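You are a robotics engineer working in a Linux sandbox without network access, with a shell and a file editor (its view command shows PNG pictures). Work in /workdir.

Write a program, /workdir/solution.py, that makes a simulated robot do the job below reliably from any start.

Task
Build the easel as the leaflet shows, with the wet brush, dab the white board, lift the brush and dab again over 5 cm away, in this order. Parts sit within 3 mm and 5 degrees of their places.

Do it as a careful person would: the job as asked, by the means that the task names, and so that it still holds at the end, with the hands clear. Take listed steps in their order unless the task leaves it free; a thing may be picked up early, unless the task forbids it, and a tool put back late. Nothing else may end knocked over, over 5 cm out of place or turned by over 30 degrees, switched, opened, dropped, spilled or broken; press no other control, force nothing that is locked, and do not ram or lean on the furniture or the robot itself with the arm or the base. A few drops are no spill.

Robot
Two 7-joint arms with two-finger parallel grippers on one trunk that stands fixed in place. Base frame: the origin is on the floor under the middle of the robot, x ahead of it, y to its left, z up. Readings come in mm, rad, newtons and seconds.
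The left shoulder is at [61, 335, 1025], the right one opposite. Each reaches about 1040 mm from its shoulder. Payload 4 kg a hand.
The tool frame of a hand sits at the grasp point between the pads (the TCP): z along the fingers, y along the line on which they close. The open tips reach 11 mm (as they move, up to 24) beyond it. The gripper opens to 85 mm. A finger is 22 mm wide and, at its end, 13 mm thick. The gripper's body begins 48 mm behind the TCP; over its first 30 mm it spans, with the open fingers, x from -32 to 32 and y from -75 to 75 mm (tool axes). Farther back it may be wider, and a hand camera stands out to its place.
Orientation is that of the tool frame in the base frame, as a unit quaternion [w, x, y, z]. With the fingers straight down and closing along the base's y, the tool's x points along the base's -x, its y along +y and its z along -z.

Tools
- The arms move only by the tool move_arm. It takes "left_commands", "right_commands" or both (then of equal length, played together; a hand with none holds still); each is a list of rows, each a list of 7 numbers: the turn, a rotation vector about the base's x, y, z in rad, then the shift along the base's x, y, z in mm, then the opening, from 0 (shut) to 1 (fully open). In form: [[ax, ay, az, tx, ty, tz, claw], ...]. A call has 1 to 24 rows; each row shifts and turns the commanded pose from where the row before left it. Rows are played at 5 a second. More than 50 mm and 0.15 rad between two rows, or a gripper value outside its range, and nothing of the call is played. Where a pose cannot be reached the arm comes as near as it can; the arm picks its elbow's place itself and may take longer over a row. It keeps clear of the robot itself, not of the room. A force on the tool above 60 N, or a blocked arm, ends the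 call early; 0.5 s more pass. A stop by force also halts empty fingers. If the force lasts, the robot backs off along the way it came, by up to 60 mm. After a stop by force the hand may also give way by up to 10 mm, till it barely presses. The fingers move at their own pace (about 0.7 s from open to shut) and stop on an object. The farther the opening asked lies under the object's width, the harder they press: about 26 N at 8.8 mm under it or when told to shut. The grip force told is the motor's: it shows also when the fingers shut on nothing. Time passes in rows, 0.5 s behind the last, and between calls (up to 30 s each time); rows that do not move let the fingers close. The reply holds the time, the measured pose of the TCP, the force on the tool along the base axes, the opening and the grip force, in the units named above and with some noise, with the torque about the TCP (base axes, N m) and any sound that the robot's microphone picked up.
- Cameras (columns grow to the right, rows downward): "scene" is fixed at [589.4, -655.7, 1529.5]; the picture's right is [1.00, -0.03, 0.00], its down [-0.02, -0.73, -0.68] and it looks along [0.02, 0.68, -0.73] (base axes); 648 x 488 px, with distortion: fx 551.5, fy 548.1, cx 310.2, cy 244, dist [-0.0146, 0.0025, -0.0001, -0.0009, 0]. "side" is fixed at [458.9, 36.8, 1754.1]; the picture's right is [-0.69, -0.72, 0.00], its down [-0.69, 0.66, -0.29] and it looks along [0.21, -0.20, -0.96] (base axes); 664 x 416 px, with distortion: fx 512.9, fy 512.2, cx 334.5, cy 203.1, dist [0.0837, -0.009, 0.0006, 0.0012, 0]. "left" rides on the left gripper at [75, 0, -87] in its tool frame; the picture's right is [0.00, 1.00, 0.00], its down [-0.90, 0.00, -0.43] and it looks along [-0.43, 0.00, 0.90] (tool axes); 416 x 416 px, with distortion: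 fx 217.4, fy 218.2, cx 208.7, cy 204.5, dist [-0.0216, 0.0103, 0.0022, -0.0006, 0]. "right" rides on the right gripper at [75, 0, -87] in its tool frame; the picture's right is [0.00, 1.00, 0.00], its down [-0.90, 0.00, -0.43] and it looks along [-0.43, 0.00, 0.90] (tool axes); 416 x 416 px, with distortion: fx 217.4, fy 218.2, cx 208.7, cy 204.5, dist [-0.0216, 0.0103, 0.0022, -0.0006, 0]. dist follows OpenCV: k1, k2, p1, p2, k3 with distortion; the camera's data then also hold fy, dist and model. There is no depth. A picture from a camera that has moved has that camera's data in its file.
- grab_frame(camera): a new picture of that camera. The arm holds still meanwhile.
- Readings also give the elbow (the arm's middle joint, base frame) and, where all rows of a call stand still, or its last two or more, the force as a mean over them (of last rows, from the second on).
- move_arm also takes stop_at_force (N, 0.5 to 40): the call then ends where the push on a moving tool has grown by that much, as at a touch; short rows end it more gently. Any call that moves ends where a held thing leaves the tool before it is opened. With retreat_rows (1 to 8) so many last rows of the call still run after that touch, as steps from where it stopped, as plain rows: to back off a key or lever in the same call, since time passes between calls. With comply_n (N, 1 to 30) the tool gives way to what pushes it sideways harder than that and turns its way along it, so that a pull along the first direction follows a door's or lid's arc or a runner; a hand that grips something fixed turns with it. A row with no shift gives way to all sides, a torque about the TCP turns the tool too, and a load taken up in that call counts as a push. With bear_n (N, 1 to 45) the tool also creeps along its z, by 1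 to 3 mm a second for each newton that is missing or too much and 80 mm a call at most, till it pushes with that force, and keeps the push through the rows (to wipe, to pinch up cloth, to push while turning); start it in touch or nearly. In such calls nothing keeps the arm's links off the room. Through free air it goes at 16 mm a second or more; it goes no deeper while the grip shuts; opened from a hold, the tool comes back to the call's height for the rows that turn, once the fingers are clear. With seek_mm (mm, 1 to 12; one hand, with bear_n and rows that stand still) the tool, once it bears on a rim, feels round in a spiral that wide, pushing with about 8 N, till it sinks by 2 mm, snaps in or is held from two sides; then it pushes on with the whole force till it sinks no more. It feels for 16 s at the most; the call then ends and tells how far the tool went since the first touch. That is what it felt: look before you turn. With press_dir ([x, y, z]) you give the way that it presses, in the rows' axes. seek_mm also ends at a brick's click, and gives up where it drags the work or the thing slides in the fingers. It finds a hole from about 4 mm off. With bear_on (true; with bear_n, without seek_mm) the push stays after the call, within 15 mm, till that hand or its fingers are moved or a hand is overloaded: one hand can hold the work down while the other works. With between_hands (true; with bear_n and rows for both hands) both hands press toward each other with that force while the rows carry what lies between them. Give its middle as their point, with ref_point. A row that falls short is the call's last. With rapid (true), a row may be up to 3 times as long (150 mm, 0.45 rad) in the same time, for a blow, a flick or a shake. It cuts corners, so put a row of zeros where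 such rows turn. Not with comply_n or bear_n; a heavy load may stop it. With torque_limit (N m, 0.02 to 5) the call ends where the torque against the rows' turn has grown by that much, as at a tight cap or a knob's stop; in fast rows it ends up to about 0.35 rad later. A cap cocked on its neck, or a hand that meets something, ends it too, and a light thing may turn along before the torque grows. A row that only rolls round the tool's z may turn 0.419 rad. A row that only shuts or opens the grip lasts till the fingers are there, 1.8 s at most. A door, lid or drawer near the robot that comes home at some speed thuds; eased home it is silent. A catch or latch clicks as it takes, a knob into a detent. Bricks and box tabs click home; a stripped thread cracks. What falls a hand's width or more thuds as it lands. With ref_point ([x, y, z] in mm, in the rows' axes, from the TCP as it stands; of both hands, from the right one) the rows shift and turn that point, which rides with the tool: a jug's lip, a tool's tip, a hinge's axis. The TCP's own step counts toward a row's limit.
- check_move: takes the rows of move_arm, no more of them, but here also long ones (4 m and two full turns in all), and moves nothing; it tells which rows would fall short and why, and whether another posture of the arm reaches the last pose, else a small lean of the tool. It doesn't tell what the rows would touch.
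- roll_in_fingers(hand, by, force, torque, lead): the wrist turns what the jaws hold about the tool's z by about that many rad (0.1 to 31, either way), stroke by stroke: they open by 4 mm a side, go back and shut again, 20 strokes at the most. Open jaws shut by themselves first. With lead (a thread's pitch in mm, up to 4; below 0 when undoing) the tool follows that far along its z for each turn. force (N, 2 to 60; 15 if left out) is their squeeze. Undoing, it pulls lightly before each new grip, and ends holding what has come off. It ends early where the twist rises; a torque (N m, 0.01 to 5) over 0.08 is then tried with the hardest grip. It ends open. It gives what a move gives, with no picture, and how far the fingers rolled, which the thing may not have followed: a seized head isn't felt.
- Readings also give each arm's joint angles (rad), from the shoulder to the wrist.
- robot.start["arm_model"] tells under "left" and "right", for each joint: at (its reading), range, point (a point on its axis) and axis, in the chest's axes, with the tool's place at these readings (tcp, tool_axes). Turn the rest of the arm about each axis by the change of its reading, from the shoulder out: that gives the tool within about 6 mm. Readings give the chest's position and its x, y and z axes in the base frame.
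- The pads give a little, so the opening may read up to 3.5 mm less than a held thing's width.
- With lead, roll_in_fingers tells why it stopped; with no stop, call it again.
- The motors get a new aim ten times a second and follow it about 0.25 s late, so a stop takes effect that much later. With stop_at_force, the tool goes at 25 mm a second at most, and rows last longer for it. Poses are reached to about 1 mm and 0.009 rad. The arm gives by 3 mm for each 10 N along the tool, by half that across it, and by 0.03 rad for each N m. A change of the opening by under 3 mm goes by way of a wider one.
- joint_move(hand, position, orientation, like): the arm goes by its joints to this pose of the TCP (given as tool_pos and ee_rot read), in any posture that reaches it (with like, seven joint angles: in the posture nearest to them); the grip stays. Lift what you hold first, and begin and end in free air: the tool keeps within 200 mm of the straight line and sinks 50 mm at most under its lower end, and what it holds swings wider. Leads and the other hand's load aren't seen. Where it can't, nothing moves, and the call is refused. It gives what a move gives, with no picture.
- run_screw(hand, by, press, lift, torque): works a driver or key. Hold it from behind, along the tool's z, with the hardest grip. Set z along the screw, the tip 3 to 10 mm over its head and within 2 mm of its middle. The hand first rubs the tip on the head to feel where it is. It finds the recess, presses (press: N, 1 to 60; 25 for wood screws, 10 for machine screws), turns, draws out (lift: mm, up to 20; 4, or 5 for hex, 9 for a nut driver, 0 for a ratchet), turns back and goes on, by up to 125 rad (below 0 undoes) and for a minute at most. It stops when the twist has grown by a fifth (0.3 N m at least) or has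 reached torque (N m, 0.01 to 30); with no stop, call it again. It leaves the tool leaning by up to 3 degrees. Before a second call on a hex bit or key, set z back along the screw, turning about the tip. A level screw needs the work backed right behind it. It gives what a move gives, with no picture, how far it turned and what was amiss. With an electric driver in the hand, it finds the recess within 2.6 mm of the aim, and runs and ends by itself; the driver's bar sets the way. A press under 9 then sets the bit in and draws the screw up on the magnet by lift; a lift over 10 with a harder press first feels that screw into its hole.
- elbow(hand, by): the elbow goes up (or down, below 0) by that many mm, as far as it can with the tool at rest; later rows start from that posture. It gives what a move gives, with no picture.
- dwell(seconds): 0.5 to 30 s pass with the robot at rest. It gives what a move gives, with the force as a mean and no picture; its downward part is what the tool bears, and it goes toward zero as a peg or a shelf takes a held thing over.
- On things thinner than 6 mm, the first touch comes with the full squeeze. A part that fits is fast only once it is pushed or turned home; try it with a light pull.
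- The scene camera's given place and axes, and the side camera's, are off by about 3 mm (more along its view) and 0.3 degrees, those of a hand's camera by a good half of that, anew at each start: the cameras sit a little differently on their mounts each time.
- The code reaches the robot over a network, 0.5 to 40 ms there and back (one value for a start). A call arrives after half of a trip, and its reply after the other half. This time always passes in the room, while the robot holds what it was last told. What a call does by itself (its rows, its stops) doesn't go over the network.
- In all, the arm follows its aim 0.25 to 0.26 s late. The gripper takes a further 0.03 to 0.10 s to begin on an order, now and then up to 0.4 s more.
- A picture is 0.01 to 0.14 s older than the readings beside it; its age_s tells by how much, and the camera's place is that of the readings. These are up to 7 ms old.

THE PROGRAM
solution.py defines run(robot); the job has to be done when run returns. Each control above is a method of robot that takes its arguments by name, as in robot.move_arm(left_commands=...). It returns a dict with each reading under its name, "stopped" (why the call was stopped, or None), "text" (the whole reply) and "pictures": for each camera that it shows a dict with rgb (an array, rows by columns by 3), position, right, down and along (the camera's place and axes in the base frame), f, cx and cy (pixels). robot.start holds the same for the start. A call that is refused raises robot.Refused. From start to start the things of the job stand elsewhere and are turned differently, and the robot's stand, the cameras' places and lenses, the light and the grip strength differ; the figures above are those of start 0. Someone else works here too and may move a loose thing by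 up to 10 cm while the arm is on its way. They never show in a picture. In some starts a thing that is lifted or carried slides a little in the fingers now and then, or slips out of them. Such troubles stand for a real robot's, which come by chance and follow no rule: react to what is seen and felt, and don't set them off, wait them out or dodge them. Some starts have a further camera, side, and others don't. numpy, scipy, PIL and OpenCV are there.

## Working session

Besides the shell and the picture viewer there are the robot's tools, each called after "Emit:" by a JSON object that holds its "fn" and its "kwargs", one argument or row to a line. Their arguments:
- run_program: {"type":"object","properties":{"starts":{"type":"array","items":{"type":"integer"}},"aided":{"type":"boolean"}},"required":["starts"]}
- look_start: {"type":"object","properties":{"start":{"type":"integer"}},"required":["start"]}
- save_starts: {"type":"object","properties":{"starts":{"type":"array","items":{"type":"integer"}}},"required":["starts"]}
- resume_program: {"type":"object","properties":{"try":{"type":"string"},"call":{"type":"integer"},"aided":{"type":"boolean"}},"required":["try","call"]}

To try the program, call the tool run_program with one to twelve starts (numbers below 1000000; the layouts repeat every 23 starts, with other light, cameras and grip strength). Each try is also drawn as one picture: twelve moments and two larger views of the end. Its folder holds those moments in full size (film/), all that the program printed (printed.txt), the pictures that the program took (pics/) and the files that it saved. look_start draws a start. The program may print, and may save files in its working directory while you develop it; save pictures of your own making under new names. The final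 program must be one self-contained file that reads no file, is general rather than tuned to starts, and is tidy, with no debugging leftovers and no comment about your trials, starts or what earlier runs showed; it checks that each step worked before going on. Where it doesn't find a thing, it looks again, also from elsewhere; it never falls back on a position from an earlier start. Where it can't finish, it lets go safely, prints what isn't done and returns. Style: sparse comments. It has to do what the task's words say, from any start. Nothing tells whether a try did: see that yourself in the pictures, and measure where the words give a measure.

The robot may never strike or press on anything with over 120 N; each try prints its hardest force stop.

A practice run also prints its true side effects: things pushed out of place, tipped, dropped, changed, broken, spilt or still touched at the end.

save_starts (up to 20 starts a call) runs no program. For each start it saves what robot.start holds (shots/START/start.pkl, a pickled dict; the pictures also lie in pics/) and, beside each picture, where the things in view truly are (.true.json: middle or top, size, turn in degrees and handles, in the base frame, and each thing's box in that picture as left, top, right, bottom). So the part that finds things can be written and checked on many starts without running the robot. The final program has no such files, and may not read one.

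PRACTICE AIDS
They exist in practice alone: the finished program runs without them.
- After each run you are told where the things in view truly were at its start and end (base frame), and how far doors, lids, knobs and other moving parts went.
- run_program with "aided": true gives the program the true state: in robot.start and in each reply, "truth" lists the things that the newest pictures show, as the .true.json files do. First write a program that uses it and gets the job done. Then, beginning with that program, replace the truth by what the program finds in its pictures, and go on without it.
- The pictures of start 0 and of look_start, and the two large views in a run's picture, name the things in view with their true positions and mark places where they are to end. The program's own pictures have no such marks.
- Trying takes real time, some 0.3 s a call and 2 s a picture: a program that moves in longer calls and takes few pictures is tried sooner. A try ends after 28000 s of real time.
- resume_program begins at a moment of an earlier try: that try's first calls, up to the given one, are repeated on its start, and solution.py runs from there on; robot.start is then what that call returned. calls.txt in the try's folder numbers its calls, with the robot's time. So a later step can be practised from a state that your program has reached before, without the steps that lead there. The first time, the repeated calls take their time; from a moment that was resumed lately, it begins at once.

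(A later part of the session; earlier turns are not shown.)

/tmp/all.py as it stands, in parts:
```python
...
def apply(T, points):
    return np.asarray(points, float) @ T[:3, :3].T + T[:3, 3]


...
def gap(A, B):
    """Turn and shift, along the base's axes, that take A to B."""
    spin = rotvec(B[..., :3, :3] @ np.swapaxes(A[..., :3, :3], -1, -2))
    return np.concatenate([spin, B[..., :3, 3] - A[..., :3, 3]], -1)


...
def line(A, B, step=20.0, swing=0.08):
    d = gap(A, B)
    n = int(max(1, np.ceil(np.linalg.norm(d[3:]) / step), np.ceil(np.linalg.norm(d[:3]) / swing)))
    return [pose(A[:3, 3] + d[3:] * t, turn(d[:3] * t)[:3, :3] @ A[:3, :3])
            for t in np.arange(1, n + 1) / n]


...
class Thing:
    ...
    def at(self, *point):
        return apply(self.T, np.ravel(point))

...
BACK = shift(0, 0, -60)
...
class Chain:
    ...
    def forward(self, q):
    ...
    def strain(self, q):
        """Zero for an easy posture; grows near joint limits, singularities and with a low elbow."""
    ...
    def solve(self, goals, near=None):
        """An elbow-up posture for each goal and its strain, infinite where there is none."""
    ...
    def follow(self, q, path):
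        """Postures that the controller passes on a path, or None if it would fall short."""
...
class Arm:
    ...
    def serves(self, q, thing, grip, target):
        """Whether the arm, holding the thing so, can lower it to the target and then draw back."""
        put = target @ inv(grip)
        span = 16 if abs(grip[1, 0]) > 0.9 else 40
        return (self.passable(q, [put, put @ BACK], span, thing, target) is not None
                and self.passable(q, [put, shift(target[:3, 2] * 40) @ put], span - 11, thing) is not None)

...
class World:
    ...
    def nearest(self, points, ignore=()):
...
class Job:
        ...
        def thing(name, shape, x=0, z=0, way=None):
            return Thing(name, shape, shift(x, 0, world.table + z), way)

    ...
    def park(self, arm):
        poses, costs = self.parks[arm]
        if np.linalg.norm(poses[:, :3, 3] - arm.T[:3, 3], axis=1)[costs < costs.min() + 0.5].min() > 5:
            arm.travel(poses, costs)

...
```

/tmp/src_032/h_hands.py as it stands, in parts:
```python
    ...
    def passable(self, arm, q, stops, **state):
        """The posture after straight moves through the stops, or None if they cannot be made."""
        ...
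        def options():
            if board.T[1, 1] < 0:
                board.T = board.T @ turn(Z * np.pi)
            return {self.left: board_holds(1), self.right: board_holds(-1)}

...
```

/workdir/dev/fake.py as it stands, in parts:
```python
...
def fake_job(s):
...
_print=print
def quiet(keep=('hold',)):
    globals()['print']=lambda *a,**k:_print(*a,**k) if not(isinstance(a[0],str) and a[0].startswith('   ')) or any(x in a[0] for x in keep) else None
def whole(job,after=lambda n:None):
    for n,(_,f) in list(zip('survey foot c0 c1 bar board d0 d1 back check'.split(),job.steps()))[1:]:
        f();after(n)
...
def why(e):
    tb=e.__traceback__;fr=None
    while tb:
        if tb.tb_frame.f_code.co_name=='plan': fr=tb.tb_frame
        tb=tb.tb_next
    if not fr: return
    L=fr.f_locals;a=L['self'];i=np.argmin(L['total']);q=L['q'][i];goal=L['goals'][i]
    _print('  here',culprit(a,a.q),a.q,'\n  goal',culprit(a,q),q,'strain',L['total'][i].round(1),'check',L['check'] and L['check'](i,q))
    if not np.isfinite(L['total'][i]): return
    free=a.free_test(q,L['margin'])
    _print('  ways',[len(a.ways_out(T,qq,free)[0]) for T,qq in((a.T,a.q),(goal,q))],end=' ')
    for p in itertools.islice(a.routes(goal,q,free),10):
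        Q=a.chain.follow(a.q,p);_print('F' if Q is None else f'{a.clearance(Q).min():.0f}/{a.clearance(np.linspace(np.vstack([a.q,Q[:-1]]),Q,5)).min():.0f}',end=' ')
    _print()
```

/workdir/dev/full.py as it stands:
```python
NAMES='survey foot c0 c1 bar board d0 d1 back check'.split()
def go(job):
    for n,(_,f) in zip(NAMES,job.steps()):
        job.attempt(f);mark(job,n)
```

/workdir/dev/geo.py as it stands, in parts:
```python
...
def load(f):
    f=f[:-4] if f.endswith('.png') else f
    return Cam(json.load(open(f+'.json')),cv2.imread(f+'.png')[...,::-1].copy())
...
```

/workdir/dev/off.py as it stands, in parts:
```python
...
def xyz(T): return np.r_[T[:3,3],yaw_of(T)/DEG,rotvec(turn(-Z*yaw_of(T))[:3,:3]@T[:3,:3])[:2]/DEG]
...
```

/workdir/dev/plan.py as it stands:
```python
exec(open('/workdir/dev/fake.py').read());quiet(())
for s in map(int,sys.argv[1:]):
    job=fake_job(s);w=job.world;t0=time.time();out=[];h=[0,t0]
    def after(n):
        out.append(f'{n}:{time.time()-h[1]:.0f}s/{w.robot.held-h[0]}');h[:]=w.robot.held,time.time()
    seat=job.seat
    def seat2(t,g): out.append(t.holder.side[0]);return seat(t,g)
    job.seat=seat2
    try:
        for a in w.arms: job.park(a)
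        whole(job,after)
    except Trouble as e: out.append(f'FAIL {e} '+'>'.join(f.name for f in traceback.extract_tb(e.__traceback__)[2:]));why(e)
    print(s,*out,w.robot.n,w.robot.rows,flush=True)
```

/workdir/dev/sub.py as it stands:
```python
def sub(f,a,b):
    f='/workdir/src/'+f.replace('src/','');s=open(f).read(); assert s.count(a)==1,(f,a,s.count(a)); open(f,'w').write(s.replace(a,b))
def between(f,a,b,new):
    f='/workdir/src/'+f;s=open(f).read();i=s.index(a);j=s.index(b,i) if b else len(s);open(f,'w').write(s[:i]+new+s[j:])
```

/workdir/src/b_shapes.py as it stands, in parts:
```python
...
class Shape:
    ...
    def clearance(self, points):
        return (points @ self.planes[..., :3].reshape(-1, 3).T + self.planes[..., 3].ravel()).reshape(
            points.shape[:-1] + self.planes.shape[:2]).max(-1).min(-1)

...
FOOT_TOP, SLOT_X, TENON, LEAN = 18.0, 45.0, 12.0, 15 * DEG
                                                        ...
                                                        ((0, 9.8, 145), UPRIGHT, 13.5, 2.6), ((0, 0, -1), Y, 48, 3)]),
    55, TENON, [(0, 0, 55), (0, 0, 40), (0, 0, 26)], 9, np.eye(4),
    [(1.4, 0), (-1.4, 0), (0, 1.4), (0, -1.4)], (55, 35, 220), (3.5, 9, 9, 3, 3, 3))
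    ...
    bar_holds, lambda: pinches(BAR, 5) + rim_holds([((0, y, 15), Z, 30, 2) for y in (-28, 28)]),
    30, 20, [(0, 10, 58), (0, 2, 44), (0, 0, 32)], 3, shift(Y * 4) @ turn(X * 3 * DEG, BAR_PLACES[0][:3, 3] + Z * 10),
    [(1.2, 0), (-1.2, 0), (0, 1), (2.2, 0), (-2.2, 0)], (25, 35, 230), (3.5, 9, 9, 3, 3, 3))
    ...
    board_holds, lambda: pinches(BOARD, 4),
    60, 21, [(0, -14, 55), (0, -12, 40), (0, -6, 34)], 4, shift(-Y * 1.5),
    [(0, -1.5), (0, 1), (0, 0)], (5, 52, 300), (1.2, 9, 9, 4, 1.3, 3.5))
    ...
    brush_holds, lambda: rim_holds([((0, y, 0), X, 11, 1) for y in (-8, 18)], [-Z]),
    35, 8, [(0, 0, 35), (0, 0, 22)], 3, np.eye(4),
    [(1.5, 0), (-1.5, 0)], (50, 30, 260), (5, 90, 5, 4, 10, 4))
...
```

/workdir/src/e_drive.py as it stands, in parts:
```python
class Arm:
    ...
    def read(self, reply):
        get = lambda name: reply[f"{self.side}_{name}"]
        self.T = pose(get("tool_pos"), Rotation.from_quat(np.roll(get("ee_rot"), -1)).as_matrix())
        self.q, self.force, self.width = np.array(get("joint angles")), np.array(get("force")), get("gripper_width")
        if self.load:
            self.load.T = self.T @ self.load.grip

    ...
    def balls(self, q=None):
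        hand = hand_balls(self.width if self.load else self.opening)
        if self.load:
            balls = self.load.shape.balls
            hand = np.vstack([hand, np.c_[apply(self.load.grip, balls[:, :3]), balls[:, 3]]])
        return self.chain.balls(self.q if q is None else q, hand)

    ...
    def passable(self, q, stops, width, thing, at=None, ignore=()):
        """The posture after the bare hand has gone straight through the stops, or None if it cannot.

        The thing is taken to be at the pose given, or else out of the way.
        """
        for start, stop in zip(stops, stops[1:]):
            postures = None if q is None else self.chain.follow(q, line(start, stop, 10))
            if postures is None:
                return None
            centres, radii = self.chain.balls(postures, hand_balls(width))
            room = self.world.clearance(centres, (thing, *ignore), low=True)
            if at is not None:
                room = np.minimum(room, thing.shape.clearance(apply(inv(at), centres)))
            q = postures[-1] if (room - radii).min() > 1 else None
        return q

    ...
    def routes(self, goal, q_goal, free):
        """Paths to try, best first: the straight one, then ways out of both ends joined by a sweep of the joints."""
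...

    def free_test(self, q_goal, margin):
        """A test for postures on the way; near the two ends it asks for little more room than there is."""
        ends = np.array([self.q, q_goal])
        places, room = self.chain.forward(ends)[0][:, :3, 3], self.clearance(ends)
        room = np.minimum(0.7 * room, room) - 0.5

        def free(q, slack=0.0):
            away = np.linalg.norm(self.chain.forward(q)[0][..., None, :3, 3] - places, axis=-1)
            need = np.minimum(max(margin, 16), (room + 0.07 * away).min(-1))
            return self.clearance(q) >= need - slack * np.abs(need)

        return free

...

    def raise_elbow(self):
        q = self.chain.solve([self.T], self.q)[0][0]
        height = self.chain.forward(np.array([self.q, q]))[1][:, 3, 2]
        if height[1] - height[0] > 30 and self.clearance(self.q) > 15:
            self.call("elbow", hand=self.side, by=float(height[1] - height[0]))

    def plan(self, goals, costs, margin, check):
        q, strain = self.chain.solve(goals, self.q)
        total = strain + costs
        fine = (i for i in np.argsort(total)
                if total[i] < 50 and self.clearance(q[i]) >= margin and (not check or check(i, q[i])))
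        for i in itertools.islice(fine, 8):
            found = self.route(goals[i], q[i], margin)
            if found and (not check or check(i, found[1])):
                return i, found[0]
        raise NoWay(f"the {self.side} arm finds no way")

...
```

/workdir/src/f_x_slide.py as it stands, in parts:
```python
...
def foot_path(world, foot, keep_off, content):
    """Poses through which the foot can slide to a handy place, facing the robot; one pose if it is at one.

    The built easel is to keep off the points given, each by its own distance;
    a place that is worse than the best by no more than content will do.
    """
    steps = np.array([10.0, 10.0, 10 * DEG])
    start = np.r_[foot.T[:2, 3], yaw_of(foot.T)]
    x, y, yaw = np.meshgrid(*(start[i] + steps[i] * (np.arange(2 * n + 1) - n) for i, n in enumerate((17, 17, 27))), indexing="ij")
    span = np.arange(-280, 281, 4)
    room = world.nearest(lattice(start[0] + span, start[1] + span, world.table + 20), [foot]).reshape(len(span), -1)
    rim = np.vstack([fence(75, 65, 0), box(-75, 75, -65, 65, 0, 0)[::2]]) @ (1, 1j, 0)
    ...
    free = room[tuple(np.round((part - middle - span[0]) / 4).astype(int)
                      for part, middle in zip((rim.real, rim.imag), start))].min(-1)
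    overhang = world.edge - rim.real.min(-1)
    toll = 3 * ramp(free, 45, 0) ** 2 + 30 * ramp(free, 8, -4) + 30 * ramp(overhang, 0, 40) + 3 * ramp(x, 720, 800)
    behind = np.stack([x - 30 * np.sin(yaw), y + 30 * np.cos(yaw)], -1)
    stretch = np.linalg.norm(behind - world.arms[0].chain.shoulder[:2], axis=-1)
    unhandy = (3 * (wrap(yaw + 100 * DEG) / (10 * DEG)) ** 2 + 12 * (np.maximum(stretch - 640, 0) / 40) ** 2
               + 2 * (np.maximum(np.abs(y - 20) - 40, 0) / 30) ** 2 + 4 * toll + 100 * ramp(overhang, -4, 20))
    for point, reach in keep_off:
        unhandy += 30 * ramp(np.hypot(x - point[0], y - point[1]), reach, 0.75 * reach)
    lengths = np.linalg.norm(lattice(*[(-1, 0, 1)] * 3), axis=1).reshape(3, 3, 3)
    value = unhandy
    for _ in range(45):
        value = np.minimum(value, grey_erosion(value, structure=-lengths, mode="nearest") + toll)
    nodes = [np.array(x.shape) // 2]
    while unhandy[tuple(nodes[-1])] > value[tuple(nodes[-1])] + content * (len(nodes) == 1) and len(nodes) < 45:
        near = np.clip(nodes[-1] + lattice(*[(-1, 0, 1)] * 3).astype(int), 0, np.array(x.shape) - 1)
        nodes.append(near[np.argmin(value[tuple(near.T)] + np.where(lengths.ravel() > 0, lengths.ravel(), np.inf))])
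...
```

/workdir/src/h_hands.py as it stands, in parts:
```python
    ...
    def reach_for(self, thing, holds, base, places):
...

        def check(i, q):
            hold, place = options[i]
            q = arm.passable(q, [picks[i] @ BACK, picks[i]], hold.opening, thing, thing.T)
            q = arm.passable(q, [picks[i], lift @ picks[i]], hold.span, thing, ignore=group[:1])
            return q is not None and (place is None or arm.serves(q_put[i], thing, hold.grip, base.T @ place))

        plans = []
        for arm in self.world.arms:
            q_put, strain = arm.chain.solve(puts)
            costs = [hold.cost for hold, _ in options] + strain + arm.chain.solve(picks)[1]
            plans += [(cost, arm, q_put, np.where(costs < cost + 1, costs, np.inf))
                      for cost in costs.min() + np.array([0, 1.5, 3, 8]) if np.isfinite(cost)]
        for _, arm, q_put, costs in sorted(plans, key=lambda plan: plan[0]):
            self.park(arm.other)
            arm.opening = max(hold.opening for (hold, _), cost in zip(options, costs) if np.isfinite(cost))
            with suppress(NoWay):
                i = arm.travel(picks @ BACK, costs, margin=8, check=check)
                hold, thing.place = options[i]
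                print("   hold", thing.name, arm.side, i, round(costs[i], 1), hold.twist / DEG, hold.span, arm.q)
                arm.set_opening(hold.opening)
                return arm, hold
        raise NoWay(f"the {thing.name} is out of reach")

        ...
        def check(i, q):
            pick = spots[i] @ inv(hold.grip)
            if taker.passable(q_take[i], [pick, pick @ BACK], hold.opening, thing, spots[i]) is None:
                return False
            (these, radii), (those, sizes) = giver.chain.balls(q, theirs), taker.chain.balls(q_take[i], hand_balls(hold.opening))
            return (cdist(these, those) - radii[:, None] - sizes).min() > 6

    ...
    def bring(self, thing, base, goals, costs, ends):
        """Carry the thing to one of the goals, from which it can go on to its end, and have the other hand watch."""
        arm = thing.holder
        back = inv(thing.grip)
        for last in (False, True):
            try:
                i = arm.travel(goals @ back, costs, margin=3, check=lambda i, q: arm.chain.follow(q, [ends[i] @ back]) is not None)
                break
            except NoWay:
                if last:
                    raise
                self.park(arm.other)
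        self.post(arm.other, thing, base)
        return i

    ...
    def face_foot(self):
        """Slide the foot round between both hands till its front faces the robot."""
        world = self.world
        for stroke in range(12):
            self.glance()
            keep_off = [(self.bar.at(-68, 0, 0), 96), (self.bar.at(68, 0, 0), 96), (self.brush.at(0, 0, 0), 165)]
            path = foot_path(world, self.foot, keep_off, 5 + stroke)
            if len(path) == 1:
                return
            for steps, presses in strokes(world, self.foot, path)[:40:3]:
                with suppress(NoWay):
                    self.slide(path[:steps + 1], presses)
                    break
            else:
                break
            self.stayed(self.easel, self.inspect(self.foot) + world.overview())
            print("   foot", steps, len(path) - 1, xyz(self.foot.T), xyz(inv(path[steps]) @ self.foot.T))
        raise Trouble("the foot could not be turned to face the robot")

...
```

```bash
cd /workdir; cat > /tmp/e.py <<'EOF'
exec(open('/workdir/dev/sub.py').read())
between('e_drive.py','    def free_test','    def raise_elbow','''    def free_test(self, q_goal, margin, sag):
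        """A test for postures on the way; near the two ends it asks for little more room than there is.

        A held thing is given room to sag by that much, should it slide in the fingers.
        """
        def room(q):
            if not sag:
                return self.clearance(q)[..., None]
            T = self.chain.forward(q)[0] @ self.load.grip
            sagged = self.load.shape.balls[::2, :3] @ np.swapaxes(T[..., :3, :3], -1, -2) + T[..., None, :3, 3] - Z * sag
            return np.stack([self.clearance(q), self.world.clearance(sagged, low=True).min(-1) + 14], -1)

        def free(q, slack=0.0):
            away = np.linalg.norm(self.chain.forward(q)[0][..., None, :3, 3] - places, axis=-1)
            need = np.minimum(max(margin, 16), (at_ends + 0.07 * away[..., None]).min(-2))
            return (room(q) >= need - slack * np.abs(need)).all(-1)

        ends = np.array([self.q, q_goal])
        places, at_ends = self.chain.forward(ends)[0][:, :3, 3], np.minimum(0.7 * room(ends), room(ends)) - 0.5
        return free

    def route(self, goal, q_goal, margin, sag):
        """A free path to the goal and the posture at its end, or None."""
        free, best = self.free_test(q_goal, margin, sag), None
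        for path in itertools.islice(self.routes(goal, q_goal, free), 30):
            q = self.chain.follow(self.q, path)
            if q is None or not free(q, 0.25).all() or not free(np.linspace(np.vstack([self.q, q[:-1]]), q, 5)[1:-1], 0.25).all():
                continue
            excess = float(self.chain.strain(q[-1]) - self.chain.strain(q_goal))
            if best is None or excess < best[0]:
                best = excess, path, q[-1]
            if excess < 0.25:
                break
        return best and best[1:]

''')
sub('e_drive.py','''            found = self.route(goals[i], q[i], margin)
''','''            found = (self.load and self.route(goals[i], q[i], margin, 33)) or self.route(goals[i], q[i], margin, 0)
''')
sub('e_drive.py','''            room = self.world.clearance(centres, (thing, *ignore), low=True)
''','''            room = np.minimum(self.world.clearance(centres, self.world.things, low=True),
                              self.world.nearest(centres, (thing, *ignore)) - 4 * (radii > 15))
''')
sub('h_hands.py','''            costs = [hold.cost for hold, _ in options] + strain + arm.chain.solve(picks)[1]
''','''            across = -np.sign(arm.chain.shoulder[1]) * (thing.T[1, 3] - base.T[1, 3])
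            costs = [hold.cost for hold, _ in options] + strain + arm.chain.solve(picks)[1] + 0.7 * (across > 0)
''')
sub('h_hands.py','costs, margin=3, check=lambda i, q: arm.chain.follow(q, [ends[i] @ back])','costs, 0 if last else 3, lambda i, q: arm.chain.follow(q, [ends[i] @ back])')
sub('h_hands.py','''                if last:
                    raise
                self.park(arm.other)''','''                if last:
                    raise
                self.park(arm.other)''')
sub('b_shapes.py','35, 8, [(0, 0, 35), (0, 0, 22)]','40, 8, [(0, 0, 40), (0, 0, 25), (0, 25, 40)]')
sub('b_shapes.py','    30, 20, [(0, 10, 58)','    45, 20, [(0, 10, 58)')
sub('b_shapes.py','    55, TENON, [(0, 0, 55)','    60, TENON, [(0, 0, 55)')
sub('b_shapes.py','    60, 21, [(0, -14, 55)','    80, 21, [(0, -14, 55)')
EOF
python /tmp/e.py; sed -i "s/a.free_test(q,L\['margin'\])/a.free_test(q,L['margin'],0)/" dev/fake.py
cat > dev/plan1.py <<'EOF'
exec(open('/workdir/dev/fake.py').read());quiet(('hold','hand over'))
s=int(sys.argv[1]);job=fake_job(s);w=job.world
_plan=Arm.plan
def plan(a,goals,*x,**k):
    t0=time.time()
    try: i,p=_plan(a,goals,*x,**k)
    except NoWay as e: _print('  noway',a.side,a.load and a.load.name,round(time.time()-t0));why(e) if a.load else 0;raise
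    if a.load: _print('  carry',a.load.name,a.side,i,len(p),round(time.time()-t0),'\n',np.array([apply(T@a.load.grip,a.load.shape.centre) for T in p])[::max(1,len(p)//14)].round().astype(int).T) if len(p)>int(sys.argv[2]) else 0
    return i,p
Arm.plan=plan
for a in w.arms: job.park(a)
whole(job,lambda n:_print(n,xyz(job.foot.T) if n=='foot' else ''))
EOF
export OMP_NUM_THREADS=1; (python dev/plan1.py 20 22 > /tmp/o1 2>&1 & python dev/plan1.py 8 22 > /tmp/o2 2>&1; wait); cut -c1-220 /tmp/o1 /tmp/o2
```

```text
foot [ 616.     46.67  740.   -102.      0.      0.  ]
   hold cheek left 4 0.5 0.0 5 [ 0.3   0.47  0.05  2.2  -0.76 -0.21  0.51]
  carry cheek left 0 23 9 
 [[615 614 613 613 641 668 693 716 737 755 770 757 743 730 716 703 689 676 662 648 635 621 608]
 [261 275 290 304 294 281 264 245 223 198 173 159 145 131 116 102  88  74  59  45  31  17   2]
 [901 915 929 943 939 936 934 934 934 934 935 930 926 922 917 913 908 904 900 895 891 886 882]]
c0 
   hold cheek left 0 0.7 0.0 5 [ 0.8   0.55  0.67  2.   -0.72  0.28  0.35]
c1 
  noway left None 0
  noway right None 1
  noway left None 1
  noway right None 0
  noway left None 1
  noway right None 1
  noway left None 1
  noway right None 1
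   hold cross bar left 44 3.6 0.0 5 [ 0.58  0.69  0.39  1.61 -0.29  0.73 -0.11]
  carry cross bar left 516 29 7 
 [[ 604  579  562  556  553  554  557  560  560  562  563  564  564  565  566]
 [ 175  198  195  162  127   96   71   59   60   60   60   60   60   60   60]
 [ 820  842  855  867  893  932  986 1048 1109 1069 1029  990  950  910  870]]
   hand over 23.510976209158883 [[  0.44   0.81   0.38 560.24]
 [ -0.47  -0.16   0.87  46.99]
 [  0.77  -0.56   0.32 865.26]
 [  0.     0.     0.     1.  ]] [-0.02  1.03  0.04  1.37 -1.09  1.48  0.29]
  noway right None 0
   hand over 23.510976209158883 [[  0.44   0.81   0.38 560.24]
 [ -0.47  -0.16   0.87  46.99]
 [  0.77  -0.56   0.32 865.26]
 [  0.     0.     0.     1.  ]] [-0.02  1.03  0.04  1.37 -1.09  1.48  0.29]
  noway right None 0
   hand over 23.540423786500092 [[  0.29   0.94   0.17 563.42]
 [ -0.25  -0.1    0.96 165.56]
 [  0.92  -0.33   0.21 986.85]
 [  0.     0.     0.     1.  ]] [-0.32  0.82  0.03  1.56 -1.15  1.61  0.58]
  carry cross bar right 624 75 6 
 [[ 566  564  563  649  724  762  771  759  738  718  711  717  733  695  623]
 [ 180  178  175  120   44  -28  -85 -120 -132 -124 -111 -110 -146 -175 -178]
 [1010 1110 1210 1182 1112 1038  965  903  860  845  863  915 1000  996  926]]
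   hand over 0.5685165331432099 [[  -0.15    0.87   -0.47  573.05]
 [   0.01    0.48    0.88 -193.19]
 [   0.99    0.13   -0.08  871.16]
 [   0.      0.      0.      1.  ]] [-0.39  1.27 -0.13  1.38 -1.23  1.61 -1.92]
  noway left None 0
  carry cross bar right 547 41 5 
 [[ 567  569  572  575  580  585  589  594  598  601  604  605  606  605  603  599  594  588  582  574  566]
 [-177 -171 -165 -159 -154 -148 -143 -137 -132 -126 -120 -114 -108 -102  -96  -89  -83  -77  -71  -65  -60]
 [ 870  869  869  870  872  875  879  884  890  897  906  914  924  933  944  953  962  971  978  985  990]]
   hand over 0.5685685878283978 [[  0.99  -0.09   0.14 563.91]
 [ -0.11   0.26   0.96 -74.39]
 [ -0.12  -0.96   0.25 986.31]
 [  0.     0.     0.     1.  ]] [-0.57  1.01 -0.82  1.72 -0.94  0.82  2.17]
  carry cross bar left 0 53 1 
 [[566 565 564 564 559 547 541 543 551 566 588 615 648 683 720 757 713 670]
 [-40  20  80 140 173 162 157 158 161 166 170 172 171 165 154 137  95  52]
 [990 990 990 990 978 948 918 893 873 857 848 845 849 861 882 911 898 885]]
bar 
   hold board right 79 3.1 -17.0 4 [-0.31  1.27 -0.11  0.53 -0.79  1.41 -1.42]
board 
   hold brush right 11 1.0 0.0 11 [-0.12  0.83 -0.55  1.52  0.12  0.81  1.29]
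  carry brush right 0 23 2 
 [[ 583  597  610  624  612  600  588  576  565  553  542  530  519  507  496  484  484  485  485  486  486  487  487]
 [-138 -152 -167 -181 -177 -173 -169 -164 -158 -152 -145 -137 -129 -120 -112 -103  -83  -63  -42  -22   -2   18   38]
 [ 812  816  821  825  823  823  824  828  832  839  847  856  866  877  889  901  901  901  900  900  900  900  900]]
d0 
d1 
  carry brush right 0 32 3 
 [[ 479  458  466  497  522  542  557  566  570  568  566  566  567  568  569  570]
 [  85   85   64   20  -25  -73 -122 -171 -221 -271 -280 -252 -223 -195 -167 -138]
 [ 896  930  950  954  959  963  967  970  974  976  963  935  907  878  850  822]]
back 
check 
foot [565. -62. 740. -88.   0.   0.]
   hold cheek left 4 0.5 0.0 5 [ 0.72  0.51  0.37  2.15 -0.86 -0.12  0.43]
c0 
   hold cheek left 4 0.5 0.0 5 [ 0.99  0.58  0.62  2.09  0.3  -0.01 -0.86]
c1 
   hold cross bar left 7 0.3 0.0 5 [ 0.75  0.95  0.75  1.19  2.51 -1.23 -0.01]
  carry cross bar left 0 64 2 
 [[ 612  637  726  794  845  886  916  936  947  945  929  894  838  769  710  651]
 [  91   66  -31 -102 -138 -144 -125  -93  -56  -25   -7  -10  -34  -63  -62  -61]
 [ 829  890  924  987 1058 1128 1180 1208 1212 1193 1157 1113 1074 1043  983  924]]
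bar 
   hold board right 59 0.2 0.0 4 [-0.47  0.97 -0.11  1.23 -0.96  0.99 -1.21]
board 
   hold brush right 10 1.0 0.0 11 [-0.48  0.81 -0.71  1.68  0.26  0.75  1.2 ]
  carry brush right 6 28 1 
 [[ 555  554  553  552  550  549  549  545  536  523  505  483  457  444]
 [-264 -293 -321 -350 -378 -406 -396 -347 -300 -255 -212 -172 -136  -98]
 [ 822  850  879  907  936  964  972  959  947  935  925  914  905  900]]
d0 
d1 
  carry brush right 0 31 2 
 [[ 430  440  460  479  496  512  526  537  547  552  553  553  554  554  554  555]
 [ -17  -14  -36  -61  -87 -115 -147 -179 -214 -249 -250 -250 -250 -250 -250 -250]
 [ 917  938  951  964  976  990 1004 1017 1032 1047 1007  967  927  887  848  808]]
back 
check 
```

```bash
cd /workdir; cat > /tmp/e.py <<'EOF'
exec(open('/workdir/dev/sub.py').read())
between('h_hands.py','        def check(i, q):\n            hold, place = options[i]','            self.park(arm.other)\n            arm.opening = max','''        def check(i, q):
            hold, place = options[i]
            q = arm.passable(q, [picks[i] @ BACK, picks[i]], hold.opening, thing, thing.T)
            q = arm.passable(q, [picks[i], lift @ picks[i]], hold.span, thing, ignore=group[:1])
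            if q is None or place is None:
                return q is not None
            if direct and arm.chain.follow(q, line(lift @ picks[i], lift @ puts[i], 35, 0.12)) is None:
                return False
            return arm.serves(q_put[i], thing, hold.grip, base.T @ place)

        plans = []
        for arm in self.world.arms:
            q_put, strain = arm.chain.solve(puts)
            across = np.sign(arm.chain.shoulder[1]) * (thing.T[1, 3] - base.T[1, 3]) < 0
            costs = ([hold.cost for hold, _ in options] + strain + arm.chain.solve(picks)[1] + 0.7 * across
                     + 0.3 * np.linalg.norm(gap(picks, puts)[:, :3], axis=1))
            plans += [(costs.min() + more + 3 * (not direct), direct, arm, q_put, np.where(costs < costs.min() + more + 1, costs, np.inf))
                      for more, direct in ((0, True), (1.5, True), (3, True), (0.5, False), (3, False), (9, False))]
        for cost, direct, arm, q_put, costs in sorted(plans, key=lambda plan: plan[0]):
            if np.isinf(cost):
                break
''')
sub('h_hands.py','keep_off = [(self.bar.at(-68, 0, 0), 96), (self.bar.at(68, 0, 0), 96), (self.brush.at(0, 0, 0), 165)]','keep_off = [(self.bar.at(-68, 0, 0), 96, 40), (self.bar.at(68, 0, 0), 96, 40), (self.brush.at(0, 0, 0), 165, 12)]')
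sub('f_x_slide.py','''    for point, reach in keep_off:
        unhandy += 30 *''','''    for point, reach, weight in keep_off:
        unhandy += weight *''')
sub('f_x_slide.py','each by its own distance;','each with a distance and a weight;')
EOF
python /tmp/e.py; dev/mk.sh dev/full.py; (bash dev/all.sh dev/plan.py > /tmp/plan.txt 2>&1 &)
```

```text
(no output)
```

Emit:
{"fn": "run_program", "kwargs": {
  "starts": [2,8,13,14,15,17],
  "aided": true
}}

```text
start 2: the program ran to its end; ended at 635 s after 298 calls; force stops 0; side effects: none; picture: runs/035_start2/film.png
truly, at the start (base frame, mm): easel foot middle [637.0, 1.0, 752.0], turned 13.0 degrees; easel cheek middle [630.0, 218.0, 827.0], turned -101.0 degrees; easel cheek middle [622.0, 177.0, 827.0], turned -101.0 degrees; cross bar middle [613.0, 136.0, 764.0], turned -11.0 degrees; white board middle [809.0, -154.0, 848.0], turned -94.0 degrees; wet brush middle [593.0, -233.0, 768.0], turned -93.0 degrees; brush rest middle [593.0, -233.0, 755.0], turned -93.0 degrees; mixing slab middle [695.0, -195.0, 746.0], turned -90.0 degrees; grey joint bracket middle [575.0, -400.0, 756.0], turned -90.0 degrees
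truly, at the end (base frame, mm): easel foot middle [572.0, -22.0, 752.0], turned -95.0 degrees; easel cheek middle [578.0, 23.0, 828.0], turned -95.0 degrees; easel cheek middle [569.0, -67.0, 828.0], turned -95.0 degrees; cross bar middle [602.0, -25.0, 824.0], turned -95.0 degrees; white board middle [571.0, -23.0, 888.0], turned -95.0 degrees; wet brush middle [593.0, -237.0, 768.0], turned -94.0 degrees; grey joint bracket middle [575.0, -485.0, 756.0], turned -90.0 degrees; grey joint bracket middle [575.0, -400.0, 756.0], turned -90.0 degrees; arm turntable middle [590.0, -595.0, 753.0], turned -90.0 degrees; blue servo middle [685.0, -505.0, 760.0], turned -90.0 degrees; blue servo middle [705.0, -595.0, 760.0], turned -90.0 degrees; brush rest middle [593.0, -233.0, 755.0], turned -93.0 degrees; short link middle [794.0, -480.0, 781.0], turned -90.0 degrees; long link middle [794.0, -415.0, 790.0], turned -90.0 degrees

start 8: the program ran to its end; ended at 646 s after 285 calls; force stops 0; side effects: none; picture: runs/035_start8/film.png
truly, at the start (base frame, mm): easel foot middle [695.0, -32.0, 752.0], turned -178.0 degrees; easel cheek middle [613.0, 175.0, 827.0], turned -90.0 degrees; easel cheek middle [613.0, 133.0, 827.0], turned -90.0 degrees; cross bar middle [613.0, 91.0, 764.0], turned 0.0 degrees; white board middle [823.0, -279.0, 848.0], turned -126.0 degrees; wet brush middle [555.0, -250.0, 768.0], turned -98.0 degrees; brush rest middle [555.0, -250.0, 755.0], turned -98.0 degrees; easel parts holder middle [612.0, 133.0, 749.0], turned -90.0 degrees; grey joint bracket middle [575.0, -450.0, 756.0], turned -90.0 degrees
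truly, at the end (base frame, mm): easel foot middle [559.0, -58.0, 752.0], turned -92.0 degrees; easel cheek middle [562.0, -13.0, 828.0], turned -92.0 degrees; easel cheek middle [559.0, -104.0, 828.0], turned -92.0 degrees; cross bar middle [589.0, -59.0, 824.0], turned 88.0 degrees; white board middle [558.0, -58.0, 888.0], turned -92.0 degrees; wet brush middle [554.0, -250.0, 768.0], turned -98.0 degrees; mini canvas middle [600.0, 385.0, 748.0], turned -85.0 degrees; paint set middle [710.0, 375.0, 749.0], turned -94.0 degrees; grey joint bracket middle [575.0, -535.0, 756.0], turned -90.0 degrees; arm turntable middle [590.0, -645.0, 753.0], turned -90.0 degrees

start 13: the program ran to its end; ended at 576 s after 261 calls; force stops 0; side effects: none; picture: runs/035_start13/film.png
truly, at the start (base frame, mm): easel foot middle [653.0, 14.0, 752.0], turned -8.0 degrees; easel cheek middle [612.0, 242.0, 827.0], turned -88.0 degrees; easel cheek middle [613.0, 200.0, 827.0], turned -88.0 degrees; cross bar middle [614.0, 158.0, 764.0], turned 2.0 degrees; white board middle [829.0, -160.0, 848.0], turned -85.0 degrees; wet brush middle [578.0, -181.0, 768.0], turned -83.0 degrees; easel parts holder middle [612.0, 200.0, 749.0], turned -88.0 degrees; brush rest middle [578.0, -181.0, 755.0], turned -83.0 degrees; mini canvas middle [600.0, 435.0, 748.0], turned -85.0 degrees; paint set middle [710.0, 425.0, 749.0], turned -94.0 degrees; mixing slab middle [695.0, -195.0, 746.0], turned -90.0 degrees; grey joint bracket middle [575.0, -400.0, 756.0], turned -90.0 degrees
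truly, at the end (base frame, mm): easel foot middle [565.0, 8.0, 752.0], turned -98.0 degrees; easel cheek middle [572.0, 52.0, 828.0], turned -98.0 degrees; easel cheek middle [560.0, -37.0, 828.0], turned -98.0 degrees; cross bar middle [595.0, 4.0, 824.0], turned 82.0 degrees; white board middle [564.0, 7.0, 888.0], turned -98.0 degrees; wet brush middle [578.0, -184.0, 768.0], turned -84.0 degrees; grey joint bracket middle [575.0, -485.0, 756.0], turned -90.0 degrees; grey joint bracket middle [575.0, -400.0, 756.0], turned -90.0 degrees; mini canvas middle [600.0, 435.0, 748.0], turned -85.0 degrees; arm turntable middle [590.0, -595.0, 753.0], turned -90.0 degrees; blue servo middle [685.0, -505.0, 760.0], turned -90.0 degrees; blue servo middle [685.0, -415.0, 760.0], turned -90.0 degrees; paint set middle [710.0, 425.0, 749.0], turned -94.0 degrees; short link middle [794.0, -480.0, 781.0], turned -90.0 degrees; long link middle [794.0, -415.0, 790.0], turned -90.0 degrees

start 14: the program ran to its end; ended at 563 s after 194 calls; force stops 0; side effects: none; picture: runs/035_start14/film.png
truly, at the start (base frame, mm): easel foot middle [657.0, 137.0, 752.0], turned 91.0 degrees; easel cheek middle [630.0, 342.0, 827.0], turned -79.0 degrees; easel cheek middle [638.0, 301.0, 827.0], turned -79.0 degrees; cross bar middle [645.0, 259.0, 764.0], turned 11.0 degrees; white board middle [816.0, 36.0, 848.0], turned -93.0 degrees; wet brush middle [592.0, -51.0, 768.0], turned -80.0 degrees; easel parts holder middle [637.0, 301.0, 749.0], turned -79.0 degrees; mini canvas middle [600.0, 535.0, 748.0], turned -85.0 degrees; paint set middle [710.0, 525.0, 749.0], turned -94.0 degrees; brush rest middle [592.0, -51.0, 755.0], turned -80.0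 degrees; mixing slab middle [695.0, -95.0, 746.0], turned -90.0 degrees; grey joint bracket middle [575.0, -300.0, 756.0], turned -90.0 degrees
truly, at the end (base frame, mm): easel foot middle [618.0, 88.0, 752.0], turned -101.0 degrees; easel cheek middle [656.0, 271.0, 827.0], turned -101.0 degrees; easel cheek middle [637.0, 47.0, 764.0], turned -49.0 degrees; cross bar middle [639.0, 190.0, 764.0], turned -11.0 degrees; white board middle [816.0, 36.0, 848.0], turned -93.0 degrees; wet brush middle [592.0, -51.0, 768.0], turned -80.0 degrees; arm turntable middle [590.0, -495.0, 753.0], turned -90.0 degrees; mini canvas middle [600.0, 535.0, 748.0], turned -85.0 degrees; grey joint bracket middle [575.0, -385.0, 756.0], turned -90.0 degrees; grey joint bracket middle [575.0, -300.0, 756.0], turned -90.0 degrees; blue servo middle [685.0, -405.0, 760.0], turned -90.0 degrees; blue servo middle [705.0, -495.0, 760.0], turned -90.0 degrees; paint set middle [710.0, 525.0, 749.0], turned -94.0 degrees; test stand middle [640.0, -716.0, 841.0], turned -90.0 degrees; blue servo middle [685.0, -315.0, 760.0], turned -90.0 degrees
FAIL NoWay('the cheek is out of reach') attempt>install>get>take>reach_for

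start 15: the program ran to its end; ended at 713 s after 330 calls; force stops 0; side effects: none; picture: runs/035_start15/film.png
truly, at the start (base frame, mm): easel foot middle [713.0, -129.0, 752.0], turned 80.0 degrees; easel cheek middle [701.0, 158.0, 827.0], turned -76.0 degrees; easel cheek middle [711.0, 118.0, 827.0], turned -76.0 degrees; cross bar middle [720.0, 77.0, 764.0], turned 14.0 degrees; white board middle [847.0, -246.0, 848.0], turned -93.0 degrees; wet brush middle [570.0, -186.0, 768.0], turned -77.0 degrees; brush rest middle [570.0, -186.0, 755.0], turned -77.0 degrees; mixing slab middle [695.0, -295.0, 746.0], turned -90.0 degrees; mini canvas middle [600.0, 335.0, 748.0], turned -85.0 degrees; grey joint bracket middle [575.0, -500.0, 756.0], turned -90.0 degrees; easel parts holder middle [710.0, 117.0, 749.0], turned -76.0 degrees; white board holder middle [847.0, -246.0, 765.0], turned -93.0 degrees
truly, at the end (base frame, mm): easel foot middle [557.0, -15.0, 752.0], turned -90.0 degrees; easel cheek middle [558.0, 30.0, 828.0], turned -90.0 degrees; easel cheek middle [558.0, -60.0, 828.0], turned -89.0 degrees; cross bar middle [587.0, -15.0, 824.0], turned 90.0 degrees; white board middle [556.0, -14.0, 888.0], turned -90.0 degrees; wet brush middle [571.0, -186.0, 768.0], turned -77.0 degrees; grey joint bracket middle [575.0, -585.0, 756.0], turned -90.0 degrees; mini canvas middle [600.0, 335.0, 748.0], turned -85.0 degrees; grey joint bracket middle [575.0, -500.0, 756.0], turned -90.0 degrees; arm turntable middle [590.0, -695.0, 753.0], turned -90.0 degrees; paint set middle [710.0, 325.0, 749.0], turned -94.0 degrees; blue servo middle [685.0, -605.0, 760.0], turned -90.0 degrees

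start 17: the program ran to its end; ended at 672 s after 305 calls; force stops 0; side effects: none; picture: runs/035_start17/film.png
truly, at the start (base frame, mm): easel foot middle [668.0, -32.0, 752.0], turned -97.0 degrees; easel cheek middle [674.0, 188.0, 827.0], turned -117.0 degrees; easel cheek middle [655.0, 150.0, 827.0], turned -117.0 degrees; cross bar middle [635.0, 113.0, 764.0], turned -27.0 degrees; white board middle [819.0, -272.0, 848.0], turned -74.0 degrees; wet brush middle [569.0, -257.0, 768.0], turned -97.0 degrees; brush rest middle [569.0, -257.0, 755.0], turned -97.0 degrees; mixing slab middle [695.0, -245.0, 746.0], turned -90.0 degrees; grey joint bracket middle [575.0, -450.0, 756.0], turned -90.0 degrees; blue servo middle [685.0, -465.0, 760.0], turned -90.0 degrees; grey joint bracket middle [575.0, -535.0, 756.0], turned -90.0 degrees; white board holder middle [819.0, -272.0, 765.0], turned -74.0 degrees
truly, at the end (base frame, mm): easel foot middle [566.0, -43.0, 752.0], turned -98.0 degrees; easel cheek middle [573.0, 2.0, 828.0], turned -98.0 degrees; easel cheek middle [561.0, -88.0, 828.0], turned -97.0 degrees; cross bar middle [595.0, -47.0, 824.0], turned -98.0 degrees; white board middle [565.0, -44.0, 888.0], turned -98.0 degrees; wet brush middle [569.0, -260.0, 768.0], turned -97.0 degrees; grey joint bracket middle [575.0, -535.0, 756.0], turned -90.0 degrees; arm turntable middle [590.0, -645.0, 753.0], turned -90.0 degrees; grey joint bracket middle [575.0, -450.0, 756.0], turned -90.0 degrees; mini canvas middle [600.0, 385.0, 748.0], turned -85.0 degrees; blue servo middle [685.0, -555.0, 760.0], turned -90.0 degrees; blue servo middle [705.0, -645.0, 760.0], turned -90.0 degrees; blue servo middle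 [685.0, -465.0, 760.0], turned -90.0 degrees; paint set middle [710.0, 375.0, 749.0], turned -94.0 degrees; test stand middle [640.0, -866.0, 841.0], turned -90.0 degrees; short link middle [794.0, -530.0, 781.0], turned -90.0 degrees
```

```bash
cd /workdir; cat /tmp/plan.txt | tail -30; python dev/ev.py 035 | tail -60; wc -l src/*.py
```

```text
035_start13
   [(261, 'check')]
   board@192 white board holder moved [-2.  1.  0.  7.]
   back@237 wet brush slid [-4.1  0.8 -0.9]
035_start14
   [(123, 'foot')]
   end@137 easel cheek slid [-24.4  -0.   33.2]
   end@139 LOST left stopped in row 8 (left hand): the held thing left the tool; the commanded pose is now the 
   end@139 easel foot moved [ -1. -12.   0.   4.]
   end@139 easel parts holder moved [ 10. -71.   0. -22.]
035_start15
   [(330, 'check')]
   board@260 white board holder moved [  0.  -3.   0. -21.]
035_start17
   [(305, 'check')]
   c0@92 easel cheek slid [-16.   -0.   18.2]
   c0@93 easel cheek slid [-2.   0.5  3. ]
   c1@122 easel cheek slid [-29.4   0.3  27.2]
   bar@159 LOST left stopped in row 3 (left hand): the held thing left the tool; the commanded pose is now the 
   board@231 white board slid [3.8 0.7 3. ]
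   back@278 wet brush slid [-4.1 -0.2  0.1]
035_start2
   [(298, 'check')]
   bar@167 cross bar slid [-0.4  0.6  4.6]
   board@198 white board holder moved [-4. -1.  0. -7.]
   board@203 white board slid [-5.1 -0.8 -1.8]
   board@208 white board slid [ 4.6 -0.   0.9]
   board@214 white board slid [-2.6  0.6 -0.3]
   board@218 white board slid [ 3.6 -0.2  1.1]
   board@228 white board slid [ 3.  -0.1  0.1]
   back@276 wet brush slid [-3.9  0.2 -0.3]
035_start8
   [(285, 'check')]
   112 src/a_head.py
   231 src/b_shapes.py
   213 src/c_sight.py
   131 src/d_arm.py
   230 src/e_drive.py
   187 src/f_world.py
    93 src/f_x_slide.py
   185 src/g_job.py
   559 src/h_hands.py
  1941 total
```

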